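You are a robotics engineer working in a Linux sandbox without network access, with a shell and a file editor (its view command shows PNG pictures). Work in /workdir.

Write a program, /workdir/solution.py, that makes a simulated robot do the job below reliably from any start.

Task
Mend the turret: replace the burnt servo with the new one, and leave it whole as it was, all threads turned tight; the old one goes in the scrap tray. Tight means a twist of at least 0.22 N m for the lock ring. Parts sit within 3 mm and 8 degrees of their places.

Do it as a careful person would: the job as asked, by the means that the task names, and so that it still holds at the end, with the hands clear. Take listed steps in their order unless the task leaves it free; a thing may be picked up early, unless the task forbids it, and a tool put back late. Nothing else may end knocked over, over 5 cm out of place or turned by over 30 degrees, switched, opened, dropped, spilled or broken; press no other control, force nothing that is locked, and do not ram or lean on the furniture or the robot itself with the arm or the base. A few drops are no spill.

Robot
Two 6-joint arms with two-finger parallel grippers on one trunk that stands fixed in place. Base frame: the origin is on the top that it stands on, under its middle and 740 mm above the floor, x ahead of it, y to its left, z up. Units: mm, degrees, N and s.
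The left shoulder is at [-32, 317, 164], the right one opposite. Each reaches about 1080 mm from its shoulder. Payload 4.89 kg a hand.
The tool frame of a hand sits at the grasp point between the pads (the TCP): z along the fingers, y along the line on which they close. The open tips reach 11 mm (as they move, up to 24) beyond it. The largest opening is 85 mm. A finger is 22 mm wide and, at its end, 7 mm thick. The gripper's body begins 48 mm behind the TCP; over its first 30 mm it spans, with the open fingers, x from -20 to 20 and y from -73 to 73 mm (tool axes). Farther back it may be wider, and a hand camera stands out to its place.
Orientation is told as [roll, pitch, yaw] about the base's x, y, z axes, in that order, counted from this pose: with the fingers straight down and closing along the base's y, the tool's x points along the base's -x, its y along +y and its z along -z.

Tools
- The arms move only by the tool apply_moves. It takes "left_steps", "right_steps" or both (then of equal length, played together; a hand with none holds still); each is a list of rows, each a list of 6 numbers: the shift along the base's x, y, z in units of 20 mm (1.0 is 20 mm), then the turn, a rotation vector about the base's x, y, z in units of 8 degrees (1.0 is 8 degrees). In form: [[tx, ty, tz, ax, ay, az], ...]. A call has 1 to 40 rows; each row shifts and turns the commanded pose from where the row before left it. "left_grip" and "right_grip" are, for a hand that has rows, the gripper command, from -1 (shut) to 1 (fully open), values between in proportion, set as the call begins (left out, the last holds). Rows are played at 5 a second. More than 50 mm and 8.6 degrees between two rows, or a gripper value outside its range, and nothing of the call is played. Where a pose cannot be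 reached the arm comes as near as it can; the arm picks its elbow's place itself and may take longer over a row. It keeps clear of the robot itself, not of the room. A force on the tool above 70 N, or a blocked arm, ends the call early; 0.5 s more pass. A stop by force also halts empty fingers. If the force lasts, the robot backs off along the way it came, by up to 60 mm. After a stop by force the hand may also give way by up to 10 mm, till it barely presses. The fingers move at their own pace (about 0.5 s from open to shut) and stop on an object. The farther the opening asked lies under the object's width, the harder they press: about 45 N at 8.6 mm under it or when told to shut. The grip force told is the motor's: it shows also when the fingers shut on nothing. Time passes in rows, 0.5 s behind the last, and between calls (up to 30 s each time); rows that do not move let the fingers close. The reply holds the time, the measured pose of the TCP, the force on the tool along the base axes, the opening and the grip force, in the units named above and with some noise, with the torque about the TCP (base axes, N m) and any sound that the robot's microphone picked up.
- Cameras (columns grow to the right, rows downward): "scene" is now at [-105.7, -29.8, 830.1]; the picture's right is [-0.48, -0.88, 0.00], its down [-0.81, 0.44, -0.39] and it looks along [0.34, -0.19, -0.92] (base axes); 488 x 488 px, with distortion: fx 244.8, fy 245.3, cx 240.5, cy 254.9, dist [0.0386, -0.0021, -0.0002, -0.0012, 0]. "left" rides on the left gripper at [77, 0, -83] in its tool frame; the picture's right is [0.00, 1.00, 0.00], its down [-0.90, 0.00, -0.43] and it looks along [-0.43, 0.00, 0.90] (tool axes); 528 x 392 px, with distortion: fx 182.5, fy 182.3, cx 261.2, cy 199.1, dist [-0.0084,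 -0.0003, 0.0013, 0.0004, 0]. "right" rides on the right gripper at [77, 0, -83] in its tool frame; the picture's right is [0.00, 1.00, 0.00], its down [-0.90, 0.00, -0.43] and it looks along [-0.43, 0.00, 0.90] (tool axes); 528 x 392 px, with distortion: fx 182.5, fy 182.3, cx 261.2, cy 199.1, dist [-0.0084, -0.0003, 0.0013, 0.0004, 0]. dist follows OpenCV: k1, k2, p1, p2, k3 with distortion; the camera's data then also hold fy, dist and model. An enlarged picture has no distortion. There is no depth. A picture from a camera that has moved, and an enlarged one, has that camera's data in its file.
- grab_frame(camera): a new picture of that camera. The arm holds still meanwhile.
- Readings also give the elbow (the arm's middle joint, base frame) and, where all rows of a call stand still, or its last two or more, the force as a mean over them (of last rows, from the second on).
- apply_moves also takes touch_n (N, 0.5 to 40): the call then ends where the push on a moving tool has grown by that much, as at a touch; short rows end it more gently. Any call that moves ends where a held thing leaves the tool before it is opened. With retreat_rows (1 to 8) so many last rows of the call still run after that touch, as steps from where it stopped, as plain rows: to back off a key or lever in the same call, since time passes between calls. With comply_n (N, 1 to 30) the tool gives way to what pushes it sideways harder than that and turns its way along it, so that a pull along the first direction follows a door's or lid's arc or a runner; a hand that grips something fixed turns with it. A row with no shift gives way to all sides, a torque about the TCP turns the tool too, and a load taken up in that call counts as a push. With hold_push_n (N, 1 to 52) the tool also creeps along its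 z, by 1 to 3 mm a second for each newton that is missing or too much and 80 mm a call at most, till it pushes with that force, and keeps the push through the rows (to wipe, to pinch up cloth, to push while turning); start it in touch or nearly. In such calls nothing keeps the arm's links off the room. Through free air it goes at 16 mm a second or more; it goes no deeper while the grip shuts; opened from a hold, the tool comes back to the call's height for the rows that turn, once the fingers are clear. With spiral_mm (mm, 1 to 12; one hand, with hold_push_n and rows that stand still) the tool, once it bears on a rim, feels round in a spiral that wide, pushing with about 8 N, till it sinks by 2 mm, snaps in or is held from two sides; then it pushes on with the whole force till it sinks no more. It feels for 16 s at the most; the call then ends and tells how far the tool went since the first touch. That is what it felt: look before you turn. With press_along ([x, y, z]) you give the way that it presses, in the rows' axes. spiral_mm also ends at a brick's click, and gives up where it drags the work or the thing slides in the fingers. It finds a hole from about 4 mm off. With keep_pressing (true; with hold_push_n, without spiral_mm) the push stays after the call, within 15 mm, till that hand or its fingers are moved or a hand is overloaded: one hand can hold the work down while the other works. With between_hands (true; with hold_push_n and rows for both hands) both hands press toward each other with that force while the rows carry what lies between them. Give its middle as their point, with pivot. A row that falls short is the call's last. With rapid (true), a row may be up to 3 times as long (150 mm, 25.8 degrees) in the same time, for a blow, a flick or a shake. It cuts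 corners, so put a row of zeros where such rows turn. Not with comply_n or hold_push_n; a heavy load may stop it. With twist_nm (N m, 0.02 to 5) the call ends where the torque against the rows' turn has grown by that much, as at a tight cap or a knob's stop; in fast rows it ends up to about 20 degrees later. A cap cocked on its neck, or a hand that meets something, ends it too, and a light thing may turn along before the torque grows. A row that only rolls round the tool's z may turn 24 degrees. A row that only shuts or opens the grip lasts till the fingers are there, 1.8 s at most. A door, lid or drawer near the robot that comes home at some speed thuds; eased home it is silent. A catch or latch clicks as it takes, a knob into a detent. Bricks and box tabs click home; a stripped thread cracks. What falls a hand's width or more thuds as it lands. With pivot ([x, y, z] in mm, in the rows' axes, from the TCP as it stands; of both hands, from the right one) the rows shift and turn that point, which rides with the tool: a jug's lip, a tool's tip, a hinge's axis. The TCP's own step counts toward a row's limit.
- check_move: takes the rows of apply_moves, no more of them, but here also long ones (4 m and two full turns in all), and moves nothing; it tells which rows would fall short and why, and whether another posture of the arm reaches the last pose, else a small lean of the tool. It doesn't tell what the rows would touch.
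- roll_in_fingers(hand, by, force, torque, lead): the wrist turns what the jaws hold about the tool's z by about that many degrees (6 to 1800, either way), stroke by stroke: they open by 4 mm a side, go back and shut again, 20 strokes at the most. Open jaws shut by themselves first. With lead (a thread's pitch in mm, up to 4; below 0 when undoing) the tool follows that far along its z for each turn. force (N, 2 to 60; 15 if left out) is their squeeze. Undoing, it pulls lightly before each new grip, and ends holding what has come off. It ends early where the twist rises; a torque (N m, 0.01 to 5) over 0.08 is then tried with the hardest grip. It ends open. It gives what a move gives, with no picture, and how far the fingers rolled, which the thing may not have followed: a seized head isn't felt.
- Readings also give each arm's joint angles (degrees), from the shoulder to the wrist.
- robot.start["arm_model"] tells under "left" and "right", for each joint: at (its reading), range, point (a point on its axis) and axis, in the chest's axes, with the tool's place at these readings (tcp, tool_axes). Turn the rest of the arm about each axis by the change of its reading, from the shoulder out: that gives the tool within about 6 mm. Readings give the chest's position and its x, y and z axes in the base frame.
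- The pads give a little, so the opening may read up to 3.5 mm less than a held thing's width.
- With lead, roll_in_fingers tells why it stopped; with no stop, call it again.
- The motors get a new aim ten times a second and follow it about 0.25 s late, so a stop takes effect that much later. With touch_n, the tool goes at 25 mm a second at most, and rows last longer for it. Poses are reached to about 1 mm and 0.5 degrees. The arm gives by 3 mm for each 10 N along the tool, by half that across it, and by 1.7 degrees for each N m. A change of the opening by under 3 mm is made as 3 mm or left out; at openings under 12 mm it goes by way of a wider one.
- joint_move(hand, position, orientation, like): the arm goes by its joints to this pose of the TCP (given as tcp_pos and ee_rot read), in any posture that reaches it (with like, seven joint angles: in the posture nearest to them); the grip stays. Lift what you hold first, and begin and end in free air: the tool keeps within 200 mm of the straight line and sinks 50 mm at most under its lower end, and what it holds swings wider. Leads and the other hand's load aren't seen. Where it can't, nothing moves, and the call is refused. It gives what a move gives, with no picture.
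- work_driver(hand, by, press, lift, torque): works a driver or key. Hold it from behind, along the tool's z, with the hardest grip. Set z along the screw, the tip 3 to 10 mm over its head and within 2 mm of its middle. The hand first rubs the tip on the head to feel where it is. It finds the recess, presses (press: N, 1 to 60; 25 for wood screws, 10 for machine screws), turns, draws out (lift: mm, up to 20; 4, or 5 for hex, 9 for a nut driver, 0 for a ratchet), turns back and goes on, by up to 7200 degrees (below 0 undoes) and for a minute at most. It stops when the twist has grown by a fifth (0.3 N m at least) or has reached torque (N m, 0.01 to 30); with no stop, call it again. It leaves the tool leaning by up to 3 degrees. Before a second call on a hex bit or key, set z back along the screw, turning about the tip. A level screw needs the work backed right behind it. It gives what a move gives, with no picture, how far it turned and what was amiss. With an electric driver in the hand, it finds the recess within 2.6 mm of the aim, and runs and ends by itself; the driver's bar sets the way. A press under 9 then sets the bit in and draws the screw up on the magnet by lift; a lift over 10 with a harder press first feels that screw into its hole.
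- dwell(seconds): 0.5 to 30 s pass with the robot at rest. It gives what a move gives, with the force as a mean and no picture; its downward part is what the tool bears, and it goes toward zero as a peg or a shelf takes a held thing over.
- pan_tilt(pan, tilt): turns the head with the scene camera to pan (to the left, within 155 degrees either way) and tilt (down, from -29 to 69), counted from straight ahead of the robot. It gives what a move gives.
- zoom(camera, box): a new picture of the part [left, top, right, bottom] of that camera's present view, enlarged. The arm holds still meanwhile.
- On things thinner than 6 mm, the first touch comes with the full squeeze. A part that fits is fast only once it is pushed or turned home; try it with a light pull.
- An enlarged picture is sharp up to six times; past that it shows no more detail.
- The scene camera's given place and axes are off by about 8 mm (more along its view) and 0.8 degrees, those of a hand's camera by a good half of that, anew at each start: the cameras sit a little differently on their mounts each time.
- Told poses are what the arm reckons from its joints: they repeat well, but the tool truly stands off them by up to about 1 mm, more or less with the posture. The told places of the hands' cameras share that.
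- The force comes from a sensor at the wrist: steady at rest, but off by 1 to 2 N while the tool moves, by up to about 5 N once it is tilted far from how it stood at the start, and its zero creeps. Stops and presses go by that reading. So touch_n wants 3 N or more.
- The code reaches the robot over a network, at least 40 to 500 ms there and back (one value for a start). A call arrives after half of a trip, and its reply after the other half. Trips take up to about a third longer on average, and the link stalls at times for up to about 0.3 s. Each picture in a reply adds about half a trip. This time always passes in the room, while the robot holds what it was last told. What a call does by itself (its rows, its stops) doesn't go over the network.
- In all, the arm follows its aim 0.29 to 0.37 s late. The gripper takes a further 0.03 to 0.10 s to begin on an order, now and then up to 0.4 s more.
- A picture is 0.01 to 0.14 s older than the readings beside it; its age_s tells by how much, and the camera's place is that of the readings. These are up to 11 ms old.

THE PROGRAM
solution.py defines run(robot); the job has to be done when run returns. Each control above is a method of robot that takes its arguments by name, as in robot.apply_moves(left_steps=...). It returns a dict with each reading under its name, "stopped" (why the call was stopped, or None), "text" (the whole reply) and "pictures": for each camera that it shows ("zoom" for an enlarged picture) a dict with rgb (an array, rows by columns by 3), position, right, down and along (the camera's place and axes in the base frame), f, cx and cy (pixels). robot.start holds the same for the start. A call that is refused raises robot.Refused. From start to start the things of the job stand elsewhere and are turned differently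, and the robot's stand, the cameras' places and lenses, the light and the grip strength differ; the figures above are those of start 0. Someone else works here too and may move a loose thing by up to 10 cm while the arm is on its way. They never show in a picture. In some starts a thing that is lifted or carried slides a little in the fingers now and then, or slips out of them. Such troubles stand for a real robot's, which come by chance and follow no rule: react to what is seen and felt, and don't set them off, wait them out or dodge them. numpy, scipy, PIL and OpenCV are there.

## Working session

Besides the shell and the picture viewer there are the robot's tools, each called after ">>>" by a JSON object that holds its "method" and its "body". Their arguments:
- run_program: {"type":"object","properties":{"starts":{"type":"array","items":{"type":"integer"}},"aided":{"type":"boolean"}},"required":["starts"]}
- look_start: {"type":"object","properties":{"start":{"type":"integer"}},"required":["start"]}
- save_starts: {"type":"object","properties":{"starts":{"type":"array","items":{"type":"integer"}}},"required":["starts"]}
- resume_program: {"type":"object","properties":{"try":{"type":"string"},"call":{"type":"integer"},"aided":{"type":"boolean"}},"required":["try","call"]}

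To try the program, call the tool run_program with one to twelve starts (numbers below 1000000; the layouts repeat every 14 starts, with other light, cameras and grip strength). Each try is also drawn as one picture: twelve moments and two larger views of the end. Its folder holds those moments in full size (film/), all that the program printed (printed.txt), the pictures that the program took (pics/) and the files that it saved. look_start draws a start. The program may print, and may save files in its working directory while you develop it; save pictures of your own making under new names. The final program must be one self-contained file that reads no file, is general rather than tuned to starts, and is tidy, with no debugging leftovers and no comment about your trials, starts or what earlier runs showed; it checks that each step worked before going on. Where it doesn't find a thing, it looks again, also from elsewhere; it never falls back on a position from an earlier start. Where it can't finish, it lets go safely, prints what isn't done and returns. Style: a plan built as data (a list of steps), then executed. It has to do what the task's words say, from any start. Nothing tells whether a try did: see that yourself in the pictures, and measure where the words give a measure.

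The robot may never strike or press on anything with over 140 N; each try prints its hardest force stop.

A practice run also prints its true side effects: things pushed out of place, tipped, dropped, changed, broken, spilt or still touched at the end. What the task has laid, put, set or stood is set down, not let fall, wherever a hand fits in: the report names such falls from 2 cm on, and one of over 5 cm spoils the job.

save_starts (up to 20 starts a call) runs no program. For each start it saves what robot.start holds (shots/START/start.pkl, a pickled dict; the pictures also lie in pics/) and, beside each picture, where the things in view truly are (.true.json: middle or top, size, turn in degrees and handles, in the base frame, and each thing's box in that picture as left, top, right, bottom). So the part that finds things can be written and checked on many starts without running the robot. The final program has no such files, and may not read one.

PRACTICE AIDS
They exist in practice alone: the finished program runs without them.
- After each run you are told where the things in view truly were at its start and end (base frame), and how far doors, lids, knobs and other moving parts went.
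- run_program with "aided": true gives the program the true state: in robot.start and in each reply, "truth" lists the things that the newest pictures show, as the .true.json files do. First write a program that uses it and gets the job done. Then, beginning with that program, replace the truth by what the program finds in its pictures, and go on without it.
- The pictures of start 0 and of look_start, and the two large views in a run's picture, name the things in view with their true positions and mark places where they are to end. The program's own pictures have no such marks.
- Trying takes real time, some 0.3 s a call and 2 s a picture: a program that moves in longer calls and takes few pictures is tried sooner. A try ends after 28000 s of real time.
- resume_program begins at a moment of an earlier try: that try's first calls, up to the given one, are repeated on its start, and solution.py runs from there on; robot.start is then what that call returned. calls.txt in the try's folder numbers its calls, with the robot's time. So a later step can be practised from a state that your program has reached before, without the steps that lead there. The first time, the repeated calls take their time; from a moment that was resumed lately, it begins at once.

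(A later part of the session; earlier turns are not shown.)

```bash
cd /workdir && wc -l dev/src/*.py && cat dev/src/1_vision.py
```

```text
  441 dev/src/1_vision.py
  169 dev/src/2_arm.py
  726 dev/src/3_job.py
 1336 total
"""Mends the turret: head off, lock ring off, burnt servo to the scrap tray, new servo in, ring and head on again.

The left arm does the work. Its hand camera finds each part by fitting a model of the part to the picture.
Lengths are in mm, angles in degrees, forces in N. A pose is a 4 x 4 matrix in the robot's base frame.
"""
import contextlib
import itertools
from collections import Counter, namedtuple

import cv2
import numpy as np
from scipy.spatial import ConvexHull
from scipy.spatial.transform import Rotation


class Setback(Exception):
    """Something did not go as meant; the step has to begin again with a fresh look."""


# ---------------------------------------------------------------- geometry

X, Y, Z = np.eye(3)
inv = np.linalg.inv
norm = np.linalg.norm


def turn(axis, degrees):
    return Rotation.from_rotvec(np.asarray(axis, float) * degrees, degrees=True).as_matrix()


def frame(position=(0, 0, 0), rotation=np.eye(3)):
    pose = np.eye(4)
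    pose[:3, :3], pose[:3, 3] = rotation, position
    return pose


def apply(pose, points):
    return points @ pose[:3, :3].T + pose[:3, 3]


def nudge(pose, step, pivot=np.zeros(3)):
    """The pose shifted by step[:3] and turned by step[3:] about a point of its own."""
    rotation = turn(step[3:], 1) @ pose[:3, :3]
    return frame(apply(pose, pivot) + step[:3] - rotation @ pivot, rotation)


def heading(vector):
    return np.degrees(np.arctan2(vector[1], vector[0]))


def toward(degrees):
    return turn(Z, degrees) @ X


def wrap(degrees):
    return (degrees + 180) % 360 - 180


def angle_between(first, second):
    return np.degrees(np.arccos(np.clip(first @ second, -1, 1)))


def sides(polygon):
    """Outward unit normals and offsets of the edges of a convex polygon."""
    normals = (np.roll(polygon, -1, 0) - polygon)[:, ::-1] * [1, -1]
    normals /= norm(normals, axis=1)[:, None] + 1e-9
    return normals, (polygon * normals).sum(1)


def hull(points):
    return cv2.convexHull(points[:, :2].astype(np.float32), returnPoints=False)[:, 0]


def gap_to(corners, points):
    """Seen from above, about how far the points are outside the convex body with these corners."""
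    ways = np.array([toward(angle)[:2] for angle in range(0, 360, 15)]).T
    return (points[..., :2] @ ways - (corners[:, :2] @ ways).max(0)).max(-1)


# ---------------------------------------------------------------- the parts

# A convex piece of a part. shade: 1 has the part's colour, 0 has not, 0.5 may look either way.
# face: the way in which the piece stands out from the part's body.
Solid = namedtuple("Solid", "points shade face", defaults=(1.0, np.zeros(3)))


def block(x, y, z, rounding=0.0):
    low, high = np.array([x, y, z], float).T
    signs = np.array(list(itertools.product((-1, 1), repeat=3)))
    corners = (low + high) / 2 + signs * ((high - low) / 2 - rounding)
    if not rounding:
        return corners
    ways = np.array(list(itertools.product((0, 1), repeat=3))[1:])
    return (corners[:, None] + rounding * signs[:, None] * ways / norm(ways, axis=1)[:, None]).reshape(-1, 3)


def drum(ends, y, z, radius):
    return np.array([[x, y, z] + turn(X, angle) @ Y * radius for x in ends for angle in range(0, 360, 18)])


def tube(inner, outer, z):
    return [Solid(np.array([toward(angle) * radius + height * Z
                            for angle in (start - 0.2, start + 15.2) for radius in (inner, outer) for height in z]))
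            for start in range(0, 360, 15)]


def servo_solids():
    cap = np.vstack([block((1.8, 14.2), (-6.2, 6.2), (34.6, 42)), block((3.8, 12.2), (-4.2, 4.2), (44, 44))])
    labels = [Solid(block((-13.2, 13.2), (8 * side, 8 * side), (2.6, 17.1)), 0.5, side * Y) for side in (-1, 1)]
    return [Solid(block((-16, 16), (-8, 8), (0, 31.4), 1)), Solid(block((-23, 23), (-7, 7), (19.5, 21.3))),
            Solid(block((2, 14), (-6, 6), (28.4, 37.6), 3)), Solid(cap, 0.0, Z)] + labels


def head_solids():
    solids = [Solid(block((-12.8, 12.8), (-24, 24), (6, 34), 2.6)), Solid(block((-12.8, 12.8), (-12.4, 12.4), (0, 7))),
              Solid(np.array([[-10.9, 0, 34], [5.9, 8.4, 34], [5.9, -8.4, 34]]), 0.0, Z)]
    for y in (-11, 11):
        solids += [Solid(drum((-12.8, -16.3), y, 20.5, 8.4), 0.5, -X), Solid(drum((-16.3,), y, 20.5, 8.4), 0.0, -X),
                   Solid(drum((-16.3,), y, 20.5, 6.8), 1.0, -X)]
    return solids


def tray_solids():
    def rim(x, y):
        foot, lip = np.array([53.0 * x, 38.0 * y, 0]), np.array([60.0 * x, 45.0 * y, 26])
        return [corner - 5 * cut for corner in (foot, lip) for cut in (x * X, y * Y)]

    corners = [rim(1, 1), rim(-1, 1), rim(-1, -1), rim(1, -1)]
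    walls = [Solid(np.array(corners[i - 1] + corners[i])) for i in range(4)]
    return [Solid(block((-53, 53), (-38, 38), (0, TRAY_FLOOR)))] + walls


def resting_ways(points, middle):
    """The directions in a body that can point up while it lies still on a flat top."""
    facets = ConvexHull(points).equations
    feet = middle - (facets @ [*middle, 1])[:, None] * facets[:, :3]
    steady = (feet @ facets[:, :3].T + facets[:, 3]).max(1) < 1e-6
    return np.unique(-facets[steady, :3].round(2), axis=0)


class Part:
    """A thing's shape in its own frame: upright, with the origin under its middle.

    ups are the directions that can point up, front is the side from which the camera judges it best,
    and neck is the height at which it is gripped when it stands.
    """

    def __init__(self, name, colour, solids, ups=None, front=X, neck=None):
        self.name, self.colour, self.solids, self.front = name, colour, solids, front
        self.points = np.vstack([solid.points for solid in solids])
        self.middle = self.points[:, 2].max() / 2 * Z
        self.ups = ups or resting_ways(self.points, self.middle)
        self.size = norm(np.ptp(self.points, axis=0))
        self.neck = self.middle if neck is None else neck * Z

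    def centre(self, pose):
        return apply(pose, self.middle)

    def bottom(self, pose):
        return apply(pose, self.points)[:, 2].min()

    def rests(self, place, level):
        """The ways in which the part can lie at a place, on something at that level. On its seat it is upright."""
        for up in [Z] if abs(level - SEAT_LEVEL.get(self, np.inf)) < 1 else self.ups:
            lying = Rotation.align_vectors([Z], [up])[0].as_matrix()
            for yaw in [0] if self is RING and up[2] else range(0, 360, 15):
                pose = frame(rotation=turn(Z, yaw) @ lying)
                yield frame([*(place - self.centre(pose))[:2], level - self.bottom(pose)]) @ pose


MAT_LEVEL, TRAY_FLOOR, PLATE_TOP, BOSS_TOP = 2.0, 4.0, 7.0, 46.0
SCORCH = Solid(block((-12, 0), (-5, 5), (31.4, 33)), 0.3, Z)
HEAD = Part("scanner head", "dark", head_solids(), front=-X)
RING = Part("lock ring", "orange", tube(18.9, 29.2, (10, 14)) + tube(26, 29.2, (0, 10)), ups=(Z, -Z, X))
NEW = Part("new servo", "blue", servo_solids(), neck=33.0)
BURNT = Part("burnt servo", "dark", servo_solids() + [SCORCH], neck=33.0)
TRAY = Part("scrap tray", "red", tray_solids(), ups=(Z,))
MOUNT = Part("turret mount", None, [Solid(block((-48, 48), (-48, 48), (0, PLATE_TOP)))] + tube(20, 25, (0, BOSS_TOP)))
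SEAT_LEVEL = {HEAD: 58.0, RING: 35.1, NEW: 22.5, BURNT: 22.5}
SHAFT_OFFSET, THREAD_PITCH, THREAD_LENGTH = 8.0, 2.5, 7.5
CAMERA_BODY = block((55, 100), (-25, 25), (-105, -65))


def fingertip(opening):
    """How far the tips reach beyond the TCP."""
    return np.interp(opening, [16, 48, 59, 70, 85], [24.4, 21.4, 19.2, 16.4, 11])


def gripper_solids(opening):
    """The gripper with a small margin, in the tool frame."""
    half, tip = opening / 2, fingertip(opening)
    finger = np.vstack([block((-12, 12), (half - 1, half + 8), (tip + 1, tip + 1)),
                        block((-12.5, 12.5), (half - 1, half + 17), (tip - 14, tip - 40))])
    links = np.vstack([block((-15, 15), (half + 2, half + 21), (tip - 33, tip - 40)),
                       block((-21, 21), (5, half + 36), (-48, -70))])
    return ([Solid(points * [1, side, 1]) for points in (finger, links) for side in (1, -1)]
            + [Solid(block((-21, 21), (-40, 40), (-48, -78)))])


# ---------------------------------------------------------------- pictures

class View:
    """One picture of the hand camera. Its methods take poses and points in the camera's frame."""

    def __init__(self, picture, mounting, tool, opening):
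        self.rgb, self.tints = picture["rgb"], {}
        self.tool, self.pose = tool, tool @ mounting
        self.focal = np.array([picture["f"], picture.get("fy", picture["f"])])
        self.centre = np.array([picture["cx"], picture["cy"]])
        self.distortion = picture.get("dist", np.zeros(5))
        self.clear = 1 - self.draw(gripper_solids(opening), inv(mounting))

    def project(self, points):
        x, y = (points[..., :2] / np.maximum(points[..., 2:], 1)).T
        k1, k2, p1, p2 = self.distortion[:4]
        r2 = np.minimum(x * x + y * y, 6)
        radial = 1 + k1 * r2 + k2 * r2 * r2
        bent = [x * radial + 2 * p1 * x * y + p2 * (r2 + 2 * x * x), y * radial + p1 * (r2 + 2 * y * y) + 2 * p2 * x * y]
        return np.array(bent).T * self.focal + self.centre

    def tint(self, colour):
        """How much each pixel has of a colour, from 0 to 1."""
        if colour not in self.tints:
            r, g, b = cv2.split(cv2.GaussianBlur(self.rgb.astype(np.float32), (0, 0), 0.8) + 4)
            bright = np.maximum(np.maximum(r, g), b)
            red = ((r - g) / (r + g) - abs(g - b) / (g + b)) / 0.4
            value = {"red": red,
                     "blue": (b - r) / (b + r) / 0.6,
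                     "orange": np.minimum((g - b) / (g + b), (r - g) / (r + g)) / 0.3,
                     "dark": np.log(np.percentile(bright, 80) / bright) / 1.5 * np.clip(1.4 - 2 * red, 0, 1)}[colour]
            self.tints[colour] = np.clip(value, 0, 1).astype(np.float32)
        return self.tints[colour]

    def outlines(self, solids, pose):
        """Each solid's outline, as model points and as pixels, from the back to the front."""
        eye = inv(pose)[:3, 3]
        order = [(i + 1) * np.sign(eye @ solid.face - (solid.points @ solid.face).min())
                 for i, solid in enumerate(solids)]
        for solid in (solids[i] for i in np.argsort(order, kind="stable")):
            pixels = self.project(apply(pose, solid.points))
            corners = hull(pixels)
            if len(corners) > 2:
                yield solid.points[corners], pixels[corners], solid.shade

    def draw(self, solids, pose):
        image = np.zeros(self.rgb.shape[:2], np.float32)
        for _, pixels, shade in self.outlines(solids, pose):
            cv2.fillConvexPoly(image, np.round(pixels * 16).astype(np.int32), shade, shift=4)
        return image

    def contour(self, part, pose):
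        """Model points where the part's colour begins, and the picture's direction into that colour."""
        outlines = list(self.outlines(part.solids, pose))
        points, normals = [np.zeros((0, 3))], [np.zeros((0, 2))]
        for corners, pixels, _ in outlines:
            lengths = norm(np.roll(pixels, -1, 0) - pixels, axis=1)
            ends = np.cumsum(lengths)
            stations = np.arange(2, min(ends[-1], 3000), 4.0)
            edge = np.searchsorted(ends, stations)
            left = ((ends[edge] - stations) / lengths[edge])[:, None]
            points.append(corners[edge] * left + np.roll(corners, -1, 0)[edge] * (1 - left))
            normals.append(sides(pixels)[0][edge])
        points, normals = np.vstack(points), np.vstack(normals)
        probes = self.project(apply(pose, points)) + 0.3 * np.array([normals, -normals])
        shades = np.zeros(probes.shape[:2])
        for _, pixels, shade in outlines:
            outward, offsets = sides(pixels)
            shades[(probes @ outward.T <= offsets).all(2)] = shade
        step = shades[0] - shades[1]
        return points[abs(step) > 0.9], (normals * step[:, None])[abs(step) > 0.9]

    def match(self, part, pose, reach):
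        """Pairs contour points with the picture's edges within reach; also counts the points that no finger hides."""
        points, normals = self.contour(part, pose)
        if not len(points):
            return points, normals, np.zeros(0), 0
        pixels = self.project(apply(pose, points))
        offsets = np.arange(-reach - 1.5, reach + 1.6, 0.5)
        lines = (pixels[:, None] + offsets[:, None] * normals[:, None]).astype(np.float32)
        tint = cv2.remap(self.tint(part.colour), lines, None, cv2.INTER_LINEAR, borderMode=cv2.BORDER_REPLICATE)
        clear = cv2.remap(self.clear, lines, None, cv2.INTER_NEAREST)
        clear, offsets = clear[:, 4:] * clear[:, :-4], offsets[2:-2]
        rise = (tint[:, 4:] - tint[:, :-4]) * clear
        best = (rise * np.exp(-(offsets / reach) ** 2 / 2))[:, 1:-1].argmax(1) + 1
        before, peak, after = (rise[np.arange(len(best)), best + k] for k in (-1, 0, 1))
        shift = offsets[best] + 0.25 * np.clip((before - after) / np.minimum(before - 2 * peak + after, -1e-6), -2, 2)
        in_sight = clear[:, len(offsets) // 2] > 0
        found = in_sight & (peak > 0.08)
        outside = ((pixels < 0) | (pixels > self.clear.shape[::-1])).any(1)
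        count = max((in_sight | outside).sum(), 0.5 * len(points))
        return points[found], normals[found], ((pixels * normals).sum(1) + shift)[found], count

    def likeness(self, part, poses, reach):
        """For each pose: how like the picture the part looks, and the shift in pixels at which it does."""
        shrink, pad = 2, reach // 2 + 8
        height, width = np.array(self.clear.shape) // shrink

        def small(image):
            return np.pad(cv2.resize(image[:height * shrink, :width * shrink], (width, height),
                                     interpolation=cv2.INTER_AREA), pad)

        tint = self.tint(part.colour)
        image = small(np.where(self.clear > 0, tint, np.median(tint)).astype(np.float32))
        image[::2, ::2] += 0.1  # a fine texture, so that a blank region is like nothing
        for pose in poses:
            drawn = small(self.draw(part.solids, pose))
            x, y, w, h = cv2.boundingRect((drawn > 0).astype(np.uint8))
            if min(w, h) < 4:
                yield 0.0, np.zeros(2)
                continue
            scores = cv2.matchTemplate(image[y - pad:y + h + pad, x - pad:x + w + pad],
                                       drawn[y - 8:y + h + 8, x - 8:x + w + 8], cv2.TM_CCOEFF_NORMED)
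            _, score, _, corner = cv2.minMaxLoc(scores)
            yield score, shrink * (np.array(corner) - (pad - 8.0))

    def from_above(self, image, grid):
        """The image sampled at a grid of points of the base frame; 0 where they are out of sight."""
        pixels = self.project(apply(inv(self.pose), grid)).astype(np.float32)
        return cv2.remap(image, pixels, None, cv2.INTER_LINEAR)


# ---------------------------------------------------------------- fitting models to pictures

Fit = namedtuple("Fit", "pose quality")
GOOD_FIT = 0.6
ON_A_LEVEL = (20, 20, 1.5, 0, 0, 20)
UPRIGHT = (20, 20, 20, 0, 0, 20)
ANYHOW = (20, 20, 20, 20, 20, 20)


def solve(sightings, spread, first=None, reaches=(12, 8, 4, 3, 2)):
    """Finds the unknowns x that lay the parts' contours on the pictures' edges.

    A sighting is (view, part, function from x to the part's pose in that camera's frame). spread tells how far
    each unknown may well be from 0. Returns x and the share of the contours that lies on an edge.
    """
    x, free = np.zeros(len(spread)), np.flatnonzero(spread)
    prior = np.diag(1 / np.array(spread, float)[free] ** 2)
    for reach in reaches:
        poses = first or [place(x) for _, _, place in sightings]
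        matches = [view.match(part, pose, reach) for (view, part, _), pose in zip(sightings, poses)]

        def misses(unknowns):
            return np.concatenate([(view.project(apply(place(unknowns), points)) * normals).sum(1) - edges
                                   for (view, _, place), (points, normals, edges, _) in zip(sightings, matches)])

        miss = misses(x)
        slopes = np.array([(misses(x + step) - miss) / 0.01 for step in 0.01 * np.eye(len(x))[free]])
        for _ in range(6):
            tolerance = max(reach / 3, np.median(abs(miss))) if first and len(miss) else reach / 3
            weighted = slopes * 0.2 / (1 + (miss / tolerance) ** 2)
            x[free] -= np.linalg.solve(weighted @ slopes.T + prior, weighted @ miss + prior @ x[free])
            miss = misses(x)
        first = None
    return x, (abs(miss) < 1.5).sum() / max(1, sum(match[3] for match in matches))


def refine(views, part, pose, spread):
    """The best pose near the given one."""
    sightings = [(view, part, lambda x, into=inv(view.pose): into @ nudge(pose, x, part.middle)) for view in views]
    x, quality = solve(sightings, spread)
    return Fit(nudge(pose, x, part.middle), quality)


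def likely_poses(view, part, guesses, reach=80):
    """The guesses that look most like the picture, each shifted by up to reach pixels to where it does."""
    into, tried = inv(view.pose), Counter()
    ranked = sorted(zip(view.likeness(part, [into @ pose for pose in guesses], reach), guesses),
                    key=lambda entry: -entry[0][0])
    for (likeness, shift), pose in ranked:
        way_of_lying = tuple(pose[2].round(1))
        tried[way_of_lying] += 1
        if tried[way_of_lying] <= 3 and likeness > max(0.3, 0.8 * ranked[0][0][0]):
            centre = part.centre(pose)
            ray = view.pose[:3, :3] @ [*((view.project(apply(into, centre)) + shift - view.centre) / view.focal), 1]
            yield frame(view.pose[:3, 3] + ray * (centre[2] - view.pose[2, 3]) / ray[2] - centre) @ pose


def recognise(views, part, guesses, spread, reach=80):
    """The best fit to all the views that can be had from the guesses."""
    best, best_score = Fit(guesses[0], 0.0), 0.0
    for pose in (pose for view in views for pose in likely_poses(view, part, guesses, reach)):
        fit = refine(views, part, pose, spread)
        likeness = np.mean([next(view.likeness(part, [inv(view.pose) @ fit.pose], 0))[0] for view in views])
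        if likeness > 0.5 and fit.quality * likeness > best_score:
            best, best_score = fit, fit.quality * likeness
    return best


def calibrate(views, mounting, head):
    """Finds the camera's true mounting, and with it the head and the ring, from views all round the turret."""
    seen = [recognise([view], HEAD, [head], UPRIGHT, 60) for view in views]
    if min(fit.quality for fit in seen) < 0.4:
        raise Setback("the head does not show clearly on the turret")

    def sightings(part, pose, unknowns):
        return [(view, part, lambda x, tool=view.tool: inv(tool @ nudge(mounting, x[:6])) @ nudge(pose, x[unknowns]))
                for view in views]

    of_head, of_ring = slice(6, 12), slice(12, 18)
    spread = [4, 4, 4, 0.5, 0.5, 0.5] + [20, 20, 0, 0, 0, 20] + [5, 5, 0, 0, 0, 0]
    x, quality = solve(sightings(HEAD, head, of_head), spread,
                       [inv(view.pose) @ fit.pose for view, fit in zip(views, seen)], (3, 5, 3))
    for view in views:
        view.pose = view.tool @ nudge(mounting, x[:6])
    head = nudge(head, x[of_head])
    rings = [frame([*apply(head, SHAFT_OFFSET * way)[:2], SEAT_LEVEL[RING]]) for way in (X, Y, -X, -Y)]
    ring = max((refine(views, RING, pose, (1, 1, 0, 0, 0, 0)) for pose in rings), key=lambda fit: fit.quality)
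    if quality < GOOD_FIT or ring.quality < 0.25:
        raise Setback("the turret does not look as it should")
    poses = [inv(view.pose) @ pose for pose in (head, ring.pose) for view in views]
    x, _ = solve(sightings(HEAD, head, of_head) + sightings(RING, ring.pose, of_ring), spread, poses, (4, 4, 3, 2, 2))
    return nudge(mounting, x[:6]), nudge(head, x[of_head]), nudge(ring.pose, x[of_ring])


CELL = 4.0


def table_grid(middle, level):
    x, y = np.meshgrid(*[np.arange(-400, 401, CELL)] * 2, indexing="ij")
    return np.dstack([middle[0] + x, middle[1] + y, np.full(x.shape, level)])


def patches(view, part, middle, level):
    """Places at that level where the picture has a patch of the part's colour and size, the clearest first."""
    grid = table_grid(middle, level)
    clear = view.from_above(view.clear, grid)
    tint = view.from_above(np.clip(2 * view.tint(part.colour) - 0.8, 0, 1), grid) * clear
    sigma = part.size / 4.5 / CELL
    response = cv2.GaussianBlur(tint, (0, 0), sigma) - cv2.GaussianBlur(tint, (0, 0), 2.5 * sigma)
    peaks = (response == cv2.dilate(response, np.ones((11, 11)))) & (response > 0.04)
    return list(grid[peaks][np.argsort(-response[peaks])])


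def open_ground(view, middle):
    """A grid on the table and, for each of its points, the distance to anything that is not plain table or mat."""
    grid = table_grid(middle, 0.0)
    image = cv2.GaussianBlur(np.log(view.from_above(view.rgb.astype(np.float32), grid) + 10), (0, 0), 1)
    contrast = cv2.morphologyEx(image, cv2.MORPH_GRADIENT, np.ones((3, 3))).max(2)
    plain = (contrast < 0.09) & (view.from_above(view.clear, grid) > 0.9)
    return grid, CELL * cv2.distanceTransform(np.pad(plain, 1).astype(np.uint8), cv2.DIST_L2, 5)[1:-1, 1:-1]
```

```bash
cd /workdir && cat dev/src/2_arm.py
```

```text
# ---------------------------------------------------------------- an arm

HAND_DOWN = np.diag([-1.0, 1.0, -1.0])
STILL = [0.0] * 6
WIDEST, WRIST_LIMIT = 85.0, 162.0


def tool_pose(position, yaw, tilt=0.0, roll=0.0):
    """tilt is about the line on which the fingers close; below 0 it lowers the camera's side."""
    return frame(position, Rotation.from_euler("xyz", [roll, tilt, yaw], degrees=True).as_matrix() @ HAND_DOWN)


def tool_angles(tool):
    """yaw, tilt and roll of a tool pose."""
    return Rotation.from_matrix(tool[:3, :3] @ HAND_DOWN).as_euler("xyz", degrees=True)[::-1]


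def at_height(pose, height):
    return frame((height - pose[2, 3]) * Z) @ pose


def rows_through(poses):
    return [[*(after[:3, 3] - before[:3, 3]) / 20,
             *Rotation.from_matrix(after[:3, :3] @ before[:3, :3].T).as_rotvec(degrees=True) / 8]
            for before, after in zip(poses, poses[1:])]


class Arm:
    def __init__(self, robot, side):
        self.robot, self.side, self.reading = robot, side, dict(robot.start)
        self.base = (np.array(robot.start["arm_model"][side]["point"][0]) + robot.start["chest position"]) * [1, 1, 0]
        self.is_shut, self.held_width, self.unloaded = False, None, np.zeros(2)

    def read(self, name):
        return np.array(self.reading[f"{self.side}_{name}"], float)

    @property
    def pose(self):
        return tool_pose(self.read("tcp_pos"), *self.read("ee_rot")[::-1])

    @property
    def opening(self):
        return float(self.read("grip_width"))

    @property
    def wrist(self):
        return self.read("joint angles")[-1]

    @property
    def pull(self):
        """The force with which the load hangs on the tool."""
        return self.unloaded[0] - self.read("wrist_force")[2]

    @property
    def twist(self):
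        """The torque with which the load resists a clockwise turn."""
        return self.read("wrist_torque")[2] - self.unloaded[1]

    def tare(self):
        self.play([STILL] * 2)
        self.unloaded = np.array([self.read("wrist_force")[2], self.read("wrist_torque")[2]])

    def swing_to(self, position):
        return wrap(heading(position - self.base) - heading(self.read("tcp_pos") - self.base))

    def wrist_at(self, tool):
        """About where the last joint will stand at a tool pose."""
        return wrap(self.wrist + tool_angles(tool)[0] - tool_angles(self.pose)[0] - self.swing_to(tool[:3, 3]))

    def yaw_for(self, position, wrist):
        return tool_angles(self.pose)[0] + wrist - self.wrist + self.swing_to(position)

    def way_to(self, tool, pace):
        """Poses along a straight line, at most pace apart, turning the way that the wrist allows."""
        start, angles = self.read("tcp_pos"), tool_angles(self.pose)
        shift, change = tool[:3, 3] - start, tool_angles(tool) - angles
        change[0] = self.yaw_for(tool[:3, 3], self.wrist_at(tool)) - angles[0]
        count = int(max(norm(shift) / pace, abs(change).sum() / 8)) + 1
        return [tool_pose(start + share * shift, *(angles + share * change)) for share in np.linspace(0, 1, count + 1)]

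    def reaches(self, *tools):
        if max(abs(self.wrist_at(tool)) for tool in tools) > WRIST_LIMIT:
            return False
        way = self.way_to(at_height(tools[0], max(tools[0][2, 3], self.pose[2, 3])), 40)
        rows = rows_through([way[0], way[len(way) // 2], way[-1], *tools])
        return "fall short" not in self.robot.check_move(**{f"{self.side}_steps": rows})["text"]

    def play(self, rows, opening=None, **options):
        """Plays rows, and tells whether a force or a twist ended them. A load that is gone is a setback."""
        if opening is not None:
            options[f"{self.side}_grip"], self.is_shut = min(opening, WIDEST) / WIDEST * 2 - 1, opening == 0
        for first in range(0, len(rows), 40):
            self.reading.update(self.robot.apply_moves(**{f"{self.side}_steps": rows[first:first + 40]}, **options))
            if self.reading["stopped"]:
                break
        stopped = self.reading["stopped"] or ""
        if "left the tool" in stopped:
            self.reading.update(self.robot.apply_moves(**{f"{self.side}_steps": [STILL] * 3}))
        if self.held_width and self.opening < self.held_width - 6:
            self.held_width = None
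            raise Setback("the part slipped out of the fingers")
        return bool(stopped) and "left the tool" not in stopped

    def head_for(self, tool, pace, opening=None):
        if self.play(rows_through(self.way_to(tool, pace)) + [STILL], opening):
            raise Setback("the arm met something on its way")

    def move(self, tool, pace=30.0, within=2.0, opening=None):
        for _ in range(4):
            self.head_for(tool, pace, opening)
            miss = norm(self.pose[:3, 3] - tool[:3, 3]) + 30 * norm(self.pose[:3, :3] - tool[:3, :3])
            if miss < within:
                return
        if miss > max(5, within):
            raise Setback("a pose is out of reach")

    def rise_to(self, height, pace=20.0):
        """Straight up; where the arm is stretched too far for that, also towards its base."""
        for inward in (0, 0, 40, 80):
            if self.pose[2, 3] > height - 3:
                return
            shift = inward * toward(heading(self.base - self.read("tcp_pos")))
            self.head_for(at_height(frame(shift) @ self.pose, height), pace)

    def travel(self, tool, pace=30.0, **options):
        """Up to the pose's height if need be, then across."""
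        self.rise_to(tool[2, 3])
        self.move(tool, pace, **options)

    def feel(self, shift, force, pace=1.5):
        """Shifts slowly, and tells whether it met that force."""
        count = int(norm(shift) / pace) + 1
        return self.play([[*shift / count / 20, 0, 0, 0]] * count, touch_n=force)

    def sink_to(self, height, force, pace=1.5):
        return self.feel((height - self.pose[2, 3]) * Z, force, pace)

    def feel_round(self):
        """Presses lightly and feels round for the way in."""
        self.play([STILL] * 3, hold_push_n=10, spiral_mm=3)

    def spin(self, degrees, rise=0.0, pace=12.0, **options):
        """Turns the upright tool about its own axis."""
        count = int(abs(degrees) / pace) + 1
        return self.play([[0, 0, rise / count / 20, 0, 0, degrees / count / 8]] * count + [STILL] * 2, **options)

    def open_to(self, opening):
        self.held_width = None
        self.play([STILL] * 3, opening)

    def close_on(self, width):
        self.play([STILL] * 4, 0.0)
        if abs(self.opening - width) > 4.5:
            raise Setback("the fingers did not close on the part as they should")
        self.held_width = self.opening

    def swing_back(self):
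        """Swings round its base to behind the robot, stretching out so that its elbow leaves the table's side."""
        self.rise_to(295)
        start, yaw, joint = self.read("tcp_pos") - self.base, tool_angles(self.pose)[0], self.read("joint angles")[0]
        way = []
        for share in np.linspace(0, 1, 41):
            angle = share * (-164 - joint)
            radius = np.interp(share, [1 / 3, 1], [norm(start[:2]), 640])
            way.append(tool_pose(self.base + radius * toward(heading(start) + angle) + start[2] * Z, yaw + angle))
        if self.play(rows_through(way)) or self.read("joint angles")[0] > -140:
            raise Setback("the idle arm did not get out of the way")
```

```bash
cd /workdir && sed -n 1,380p dev/src/3_job.py
```

```text
# ---------------------------------------------------------------- finding things

HOVER = 125.0  # TCP height at which empty fingers pass over everything on the table
LOOKOUTS = [((70, 40, 310), 0), ((80, -40, 310), 0), ((20, 120, 310), -90), ((140, 150, 310), 0), ((60, 0, 310), 70)]


def is_upright(pose):
    return angle_between(pose[:3, 2], Z) < 6


def is_level(pose):
    return abs(pose[2, :3]).max() > 0.995


def agree(part, first, second, distance, degrees):
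    axes = [2] if part in (RING, TRAY) else [0, 2]
    return (norm(part.centre(first) - part.centre(second)) < distance
            and all(angle_between(first[:3, axis], second[:3, axis]) < degrees for axis in axes))


class Scout:
    """Looks with the hand camera, and keeps track of where things are."""

    def __init__(self, robot):
        self.robot, self.arm, self.idle_arm = robot, Arm(robot, "left"), Arm(robot, "right")
        picture, gaze = robot.start["pictures"]["left"], robot.start["pictures"]["scene"]
        camera = frame(picture["position"], np.column_stack([picture[key] for key in ("right", "down", "along")]))
        self.mounting = inv(self.arm.pose) @ camera
        self.mounting[:3, :3] = Rotation.from_matrix(self.mounting[:3, :3]).as_matrix()
        self.lens = View(picture, self.mounting, self.arm.pose, self.arm.opening)
        eye, along = np.array(gaze["position"]), np.array(gaze["along"])
        self.middle = eye - along * eye[2] / along[2]  # where the head looks; later the turret's foot
        self.where = {}  # the poses of the things that lie still, as last seen
        self.last_place = {}  # where a search for a thing begins
        self.seats = {}  # the poses in which the parts belong on the turret

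    def view_of(self, reply, name):
        return View(reply["pictures"][name], self.mounting, self.arm.pose, self.arm.opening)

    def wide_view(self):
        return self.view_of(self.robot.grab_frame(camera=self.arm.side), self.arm.side)

    def close_view(self, place, size):
        point = apply(inv(self.arm.pose @ self.mounting), place)
        whole = np.array(self.lens.clear.shape[::-1])
        box = whole * min(1, self.lens.focal[1] * (size + 44) / max(point[2], 1) / whole[1])
        corner = np.clip(self.lens.project(point) - box / 2, 0, whole - box)
        box = [int(value) for value in (*corner, *(corner + box))]
        return self.view_of(self.robot.zoom(camera=self.arm.side, box=box), "zoom")

    def lookouts(self, around):
        """Takes the hand to one high lookout after the other, and yields the view from each."""
        for offset, yaw in LOOKOUTS:
            tool = tool_pose(around + offset, yaw)
            if self.arm.reaches(tool):
                self.arm.rise_to(200)
                self.arm.move(tool, within=8)
                yield self.wide_view()

    def sight(self, part, place, levels):
        """Looks closely at a place where the part may lie on one of the levels. Returns its pose, or None."""
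        views = [self.close_view(place, part.size + 50)]
        guesses = [pose for level in levels for pose in part.rests(place, level)]
        fit = recognise(views, part, guesses, ON_A_LEVEL, 105)
        if fit.quality < GOOD_FIT + 0.1:
            askew = recognise(views, part, guesses, ANYHOW, 105)
            if askew.quality > fit.quality + 0.05 and -6 < part.bottom(askew.pose) < 75:
                fit = askew
        twins = [other.centre(pose) for other, pose in self.where.items() if {other, part} == {HEAD, BURNT}]
        if fit.quality < GOOD_FIT or any(norm(part.centre(fit.pose) - twin) < 20 for twin in twins):
            return None
        return fit.pose

    def leads(self, view, part, level):
        """Places within reach where the view has a patch of the part's colour, the clearest first."""
        return [place for place in patches(view, part, self.middle, level) if 250 < norm(place - self.arm.base) < 1020]

    def confirm(self, part, views, places_in, levels_at):
        """Follows up places in one view after the other, till two views from apart show the part at the same one."""
        sightings = []
        for wide in views:
            for place in places_in(wide):
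                pose = self.sight(part, place, levels_at(place))
                if pose is not None:
                    eye, centre = wide.pose[:3, 3], part.centre(pose)
                    if any(norm(centre - seen) < 15 and norm(eye - origin) > 50 for origin, seen in sightings):
                        return pose
                    sightings.append((eye, centre))
                    break
        return None

    def off_axis(self, place):
        return norm((place - self.middle)[:2])

    def note(self, part, pose):
        if is_upright(pose):
            pose = frame(pose[:3, 3], turn(Z, heading(pose[:3, 0])))
        self.where[part], self.last_place[part] = pose, part.centre(pose)

    def examine(self, part, pose):
        """Looks at a part from three sides to settle how it lies, and notes that if it shows."""
        centre, views = part.centre(pose), []
        for wrists in ((-120, -80), (0, 40, -40), (120, 80)):
            for yaw in (self.arm.yaw_for(centre, wrist) for wrist in wrists):
                tool = tool_pose([*(centre - 50 * toward(yaw))[:2], HOVER + 10], yaw)
                if self.off_axis((tool @ self.mounting)[:3, 3]) < 330 and self.arm.reaches(tool):
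                    self.arm.travel(tool, within=8, opening=WIDEST)
                    views.append(self.close_view(centre, part.size + 20))
                    break
        fit = recognise(views, part, [pose, *part.rests(centre, part.bottom(pose))], ANYHOW, 120)
        if fit.quality >= GOOD_FIT:
            self.note(part, fit.pose)

    def locate(self, part):
        """The part's pose as last seen; if there is none, it is searched for from here and from the lookouts."""
        def places_in(view):
            near = self.last_place.get(part, self.middle)
            return sorted(self.leads(view, part, 15.0), key=lambda place: norm(place - near))[:5]

        def levels_at(place):
            on_turret = part is not TRAY and self.off_axis(place) < 75
            return [MAT_LEVEL / 2] + ([PLATE_TOP, SEAT_LEVEL[part], BOSS_TOP] if on_turret else [])

        if part not in self.where:
            pose = self.confirm(part, itertools.chain([self.wide_view()], self.lookouts(self.middle)), places_in, levels_at)
            if pose is None:
                raise Setback(f"the {part.name} is nowhere to be seen")
            self.note(part, pose)
            if part is not TRAY:
                self.examine(part, pose)
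        return self.where[part]

    def still_there(self, part):
        """Looks at the part where it is thought to be. Returns the view, or None if the part lies otherwise."""
        expected = self.where.pop(part)
        view = self.close_view(part.centre(expected), part.size)
        fit = recognise([view], part, [expected], ON_A_LEVEL)
        if fit.quality < GOOD_FIT or not agree(part, expected, fit.pose, 12, 12):
            return None
        self.note(part, fit.pose)
        return view

    def on_its_seat(self, part):
        return part in self.where and agree(part, self.seats[part], self.where[part], 3.5, 6)

    def inspect_seat(self, part):
        """Looks from two places how the part sits on the turret."""
        seat, yaw, views = self.seats[part], tool_angles(self.arm.pose)[0], []
        for ahead in (-10, 50):
            self.arm.travel(tool_pose([*(seat[:3, 3] + ahead * toward(yaw))[:2], HOVER], yaw))
            views.append(self.close_view(part.centre(seat), part.size))
        fit = max((refine(views, part, frame(rise * Z) @ seat, (1, 1, 20, 1, 1, 2)) for rise in (0, 6, 12)),
                  key=lambda fit: fit.quality)
        self.where.pop(part, None)
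        if fit.quality >= GOOD_FIT - 0.1:
            self.note(part, fit.pose)
        if not self.on_its_seat(part):
            raise Setback(f"the {part.name} does not sit in its place")

    def obstacles(self, leave_out=None):
        """The corners of each convex piece of what stands on the table."""
        return [apply(pose, solid.points) for part, pose in self.where.items() if part is not leave_out
                for solid in part.solids]

    def room_at(self, points, leave_out=None):
        """How far each point is from everything that stands on the table."""
        return np.min([np.maximum(gap_to(corners, points), points[..., 2] - corners[:, 2].max())
                       for corners in self.obstacles(leave_out)], axis=0)


# ---------------------------------------------------------------- taking and putting

Grasp = namedtuple("Grasp", "yaw tilt then_tilt", defaults=(None,))
ANY_YAW = (0, -45, 45, -90, 90, -135, 180)
GRIP_DEPTH, HALF_PAD = 8.0, 11.0


def by_the_neck(pose, grasp):
    return is_upright(pose) and grasp.tilt == 0


def by_the_sides(part, pose, grasp):
    return part is RING or abs(toward(grasp.yaw + 90) @ pose[:3, 1]) > 0.7


def width_across(part, pose, grasp):
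    points = part.points[part.points[:, 2] > part.neck[2] - GRIP_DEPTH] if by_the_neck(pose, grasp) else part.points
    return np.ptp(apply(pose, points) @ toward(grasp.yaw + 90))


def centre_height(part, pose):
    return part.centre(pose)[2] - part.bottom(pose)


def grasp_pose(part, pose, grasp):
    """The tool pose with the pads well on the part and the tips clear of what it lies on, also once it is turned over."""
    centre = apply(pose, part.neck if by_the_neck(pose, grasp) else part.middle)
    ends = [(grasp.tilt, centre[2] - part.bottom(pose))]
    if grasp.then_tilt is not None:
        turned = frame(rotation=turn(toward(grasp.yaw + 90), grasp.then_tilt - grasp.tilt)) @ pose
        ends.append((grasp.then_tilt, centre_height(part, turned)))

    def depth(aside):
        slants = [(*toward(tilt)[:2], height) for tilt, height in ends]
        return min(GRIP_DEPTH, *((height - 2.5 - HALF_PAD * abs(sin) + aside * sin) / cos for cos, sin, height in slants))

    aside = max(sorted(range(-8, 9), key=abs), key=lambda aside: min(depth(aside), HALF_PAD - abs(aside)))
    reach = fingertip(width_across(part, pose, grasp))
    return tool_pose(centre, grasp.yaw, grasp.tilt) @ frame([aside, 0, depth(aside) - reach])


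def ways_to_grasp(part, pose):
    if part is RING:
        yaws = range(0, 180, 30) if abs(pose[2, 2]) > 0.995 else [heading(pose[:3, 2])]
    else:
        slopes = abs(pose[2, :3])
        yaws = [heading(axis) + 90 for axis in pose[:3, :3].T[slopes <= max(0.15, slopes.min())]]
    return [Grasp(yaw + half, tilt) for yaw in yaws for half in (0, 180) for tilt in (0, -12, 12, -22, 22, -30, 32, 42)]


def tumbling_grasp(part, pose, yaw):
    """The grasp, as near to that yaw as may be, whose change of tilt brings the part nearer to upright."""
    if part is not RING:
        line = heading(pose[:3, int(abs(pose[2, 1]) < 0.5)])
    else:
        line = yaw + 90 if abs(pose[2, 2]) > 0.95 else heading(pose[:3, 2]) + 90
    axis = max((line, line + 180), key=lambda axis: (turn(toward(axis), 90) @ pose[:3, 2])[2])
    angle = min(90, angle_between(pose[:3, 2], Z))
    return min(Grasp(axis - 90, -angle / 3, angle * 2 / 3), Grasp(axis + 90, angle * 2 / 3, -angle / 3),
               key=lambda grasp: abs(wrap(grasp.yaw - yaw)))


class Handler(Scout):
    """Picks parts up and sets them down."""

    def __init__(self, robot):
        super().__init__(robot)
        self.held = self.in_hand = self.held_tilt = None
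        self.blocked = []  # tool poses that the hand could not get down to
        self.ground = None  # the last map of the open ground

    def places(self):
        """A grid on the table, the plain ground round each of its points, and its merit as a place for a part."""
        fresh = (open_ground(view, self.middle) for view in self.lookouts(self.middle))
        for self.ground in itertools.chain([self.ground] if self.held and self.ground else [], fresh):
            grid, plain = self.ground
            room = np.min([plain, self.room_at(grid)]
                          + [norm((grid - tool[:3, 3])[..., :2], axis=2) - 40 for tool in self.blocked], axis=0)
            away, reach, from_idle_arm = (norm(grid - point, axis=2)
                                          for point in (self.middle, self.arm.base, self.idle_arm.base))
            handy = (room > 40) & (away < 320) & (reach < 850) & (from_idle_arm > 270)
            if handy.any():
                return grid, plain, np.where(handy, np.minimum(room, 60) - 0.12 * away, -np.inf)
        raise Setback("there is no free place on the table")

    def free_spot(self):
        grid, _, merit = self.places()
        return grid.reshape(-1, 3)[merit.argmax()]

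    def free_lane(self, part):
        """A free spot and a yaw, along which there is room for the hand to lean far to either side."""
        grid, plain, merit = self.places()
        beside_part = norm(grid - self.last_place[part], axis=2) < part.size / 1.5
        rough = ((plain == 0) & ~beside_part) + 4.0 * (self.room_at(grid + 40 * Z, part) < 5)
        options = []
        for yaw in heading(self.middle - self.arm.base) + np.arange(-24, 25, 6):
            lane = np.zeros((141, 141))
            cv2.line(lane, *(tuple(70 + (far * toward(yaw)[1::-1] / CELL).astype(int)) for far in (-80, 200)), 1, 32)
            score = merit - 300 * cv2.filter2D(rough, -1, lane / lane.sum())
            options.append((score.max(), yaw, grid.reshape(-1, 3)[score.argmax()]))
        for _, yaw, spot in sorted(options, reverse=True):
            leans = ((30, 0), (30, -30), (30, 60), (HOVER + 20, 60))
            if self.arm.reaches(*(tool_pose(spot + height * Z, yaw, tilt) for height, tilt in leans)):
                return spot, yaw
        raise Setback(f"there is no room to stand the {part.name} up")

    def room_for(self, part, grasp):
        """How far the open hand stays from all else as it takes the part."""
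        pose = self.where[part]
        pieces = [solid.points for solid in gripper_solids(width_across(part, pose, grasp) + 14)] + [CAMERA_BODY]
        points = np.vstack([np.linspace(piece, np.roll(piece, step, 0), 3, endpoint=False).reshape(-1, 3)
                            for piece in pieces for step in (2, 4)])
        return self.room_at(apply(grasp_pose(part, pose, grasp), points), part).min()

    def choose_grasp(self, part, then=lambda grasp: 0):
        """The grasp within reach that has most room and least tilt. then tells what a grasp costs later on."""
        pose, options = self.where[part], []
        for grasp in ways_to_grasp(part, pose):
            tool, room = grasp_pose(part, pose, grasp), self.room_for(part, grasp)
            barred = room < -1.5 or any(agree(HEAD, tool, other, 15, 20) for other in self.blocked)
            far_out = max(0, self.off_axis((tool @ self.mounting)[:3, 3]) - 170)
            cost = (3 * max(0, 6 - room) + far_out / 4 + abs(grasp.tilt) + 20 * (not by_the_sides(part, pose, grasp))
                    + abs(self.arm.wrist_at(tool)) / 60 + then(grasp))
            options.append((barred, cost, grasp, tool))
        for barred, _, grasp, tool in sorted(options, key=lambda option: option[:2]):
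            if barred and part.bottom(pose) < PLATE_TOP + 8:
                self.draw_out(part)
                raise Setback(f"the {part.name} had no room round it for the fingers")
            if self.arm.reaches(at_height(tool, HOVER), frame(-10 * Z) @ tool):
                return grasp
        raise Setback(f"the {part.name} is out of reach")

    def draw_out(self, part):
        """Slides a part towards open ground, with the shut fingertips pressed lightly on it."""
        pose = self.where.pop(part)
        points, centre = apply(pose, part.points), part.centre(pose)
        walls = [corners for corners in self.obstacles() if corners[:, 2].max() > part.bottom(pose) + 3]

        def freedom(angle):
            swept = np.array([points + far * toward(angle) for far in (10, 25, 40)])
            room = np.min([gap_to(corners, swept).min(1) for corners in walls], axis=0)
            return np.minimum(room, 25).sum() - self.off_axis(centre + 40 * toward(angle)) / 10

        angle, top = max(range(0, 360, 20), key=freedom), points[:, 2].max()
        tools = [tool_pose([*centre[:2], top + fingertip(0)], angle + half) for half in (0, 180, 90, -90)]
        tool = next((tool for tool in tools if self.arm.reaches(at_height(tool, HOVER), tool)), None)
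        if tool is None:
            raise Setback(f"the {part.name} is out of reach")
        self.arm.travel(at_height(tool, HOVER), opening=0)
        self.arm.sink_to(tool[2, 3] - 8, 4, pace=3)
        self.arm.spin(0, rise=-1.5)
        self.arm.feel(45 * toward(angle), 15, pace=3)
        self.arm.rise_to(HOVER)

    def strain(self, place, yaw):
        """The cost of a yaw that the wrist cannot take at a place."""
        return 100 * (abs(self.arm.wrist_at(tool_pose(place, yaw))) > WRIST_LIMIT - 2)

    def pick(self, part, grasp, look=True):
        """Takes the part, after looking at it from above and once more with the fingers beside it."""
        pose = self.where[part]
        opening = width_across(part, pose, grasp) + 16
        hover = at_height(grasp_pose(part, pose, grasp), max(HOVER, part.centre(pose)[2] + 65))
        if look:
            ahead = frame(45 * toward(grasp.yaw)) @ hover
            self.arm.travel(ahead if grasp.tilt <= 0 and self.arm.reaches(ahead) else hover, opening=opening)
            from_above = self.still_there(part)
            if from_above is None:
                raise Setback(f"the {part.name} lies otherwise than it did")
            grasp = grasp._replace(yaw=grasp.yaw + self.turned_since(part, pose, grasp))
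            pose = self.where[part]
        tool = grasp_pose(part, pose, grasp)
        self.arm.travel(at_height(tool, hover[2, 3]), opening=opening)
        self.lower_fingers(part, tool)
        del self.where[part]
        if look:
            beside = self.close_view(part.centre(pose), part.size)
            pose = refine([from_above, beside], part, pose, UPRIGHT if is_level(pose) else ANYHOW).pose
            if refine([beside], part, pose, (0.3,) * 6).quality < GOOD_FIT - 0.15:
                raise Setback(f"the {part.name} is no longer between the fingers")
            tool = grasp_pose(part, pose, grasp)
            if norm(tool[:3, 3] - self.arm.pose[:3, 3]) > 1.5:
                self.arm.move(tool, 3)
        self.arm.close_on(width_across(part, pose, grasp))
        self.hold(part, self.as_gripped(part, pose), grasp.tilt)

    def turned_since(self, part, before, grasp):
        """How far the part's sides that the grasp closes on have turned since it had that pose."""
        if part is RING and abs(before[2, 2]) > 0.9:
            return 0.0
        now = self.where[part]
        if part is RING:
            return wrap(heading(now[:3, 2]) - heading(before[:3, 2]))
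        return wrap(heading(now[:3, :3] @ before[:3, :3].T @ toward(grasp.yaw + 90)) - grasp.yaw - 90)

    def lower_fingers(self, part, tool):
        """Brings the open fingers down beside the part, feeling for anything in their way."""
        top = apply(self.where[part], part.points)[:, 2].max()
        self.arm.move(at_height(tool, min(self.arm.pose[2, 3], max(top + 32, tool[2, 3]))), 20, within=1)
        self.arm.sink_to(tool[2, 3], 7, pace=4)
        self.arm.play([STILL])
        if self.arm.pose[2, 3] > tool[2, 3] + 3:
            self.blocked.append(tool)
            del self.where[part]
            raise Setback(f"the fingers do not get down beside the {part.name}")

    def as_gripped(self, part, pose):
        """The part's pose in the tool frame, once the fingers have centred it and laid it flat on the pads."""
```

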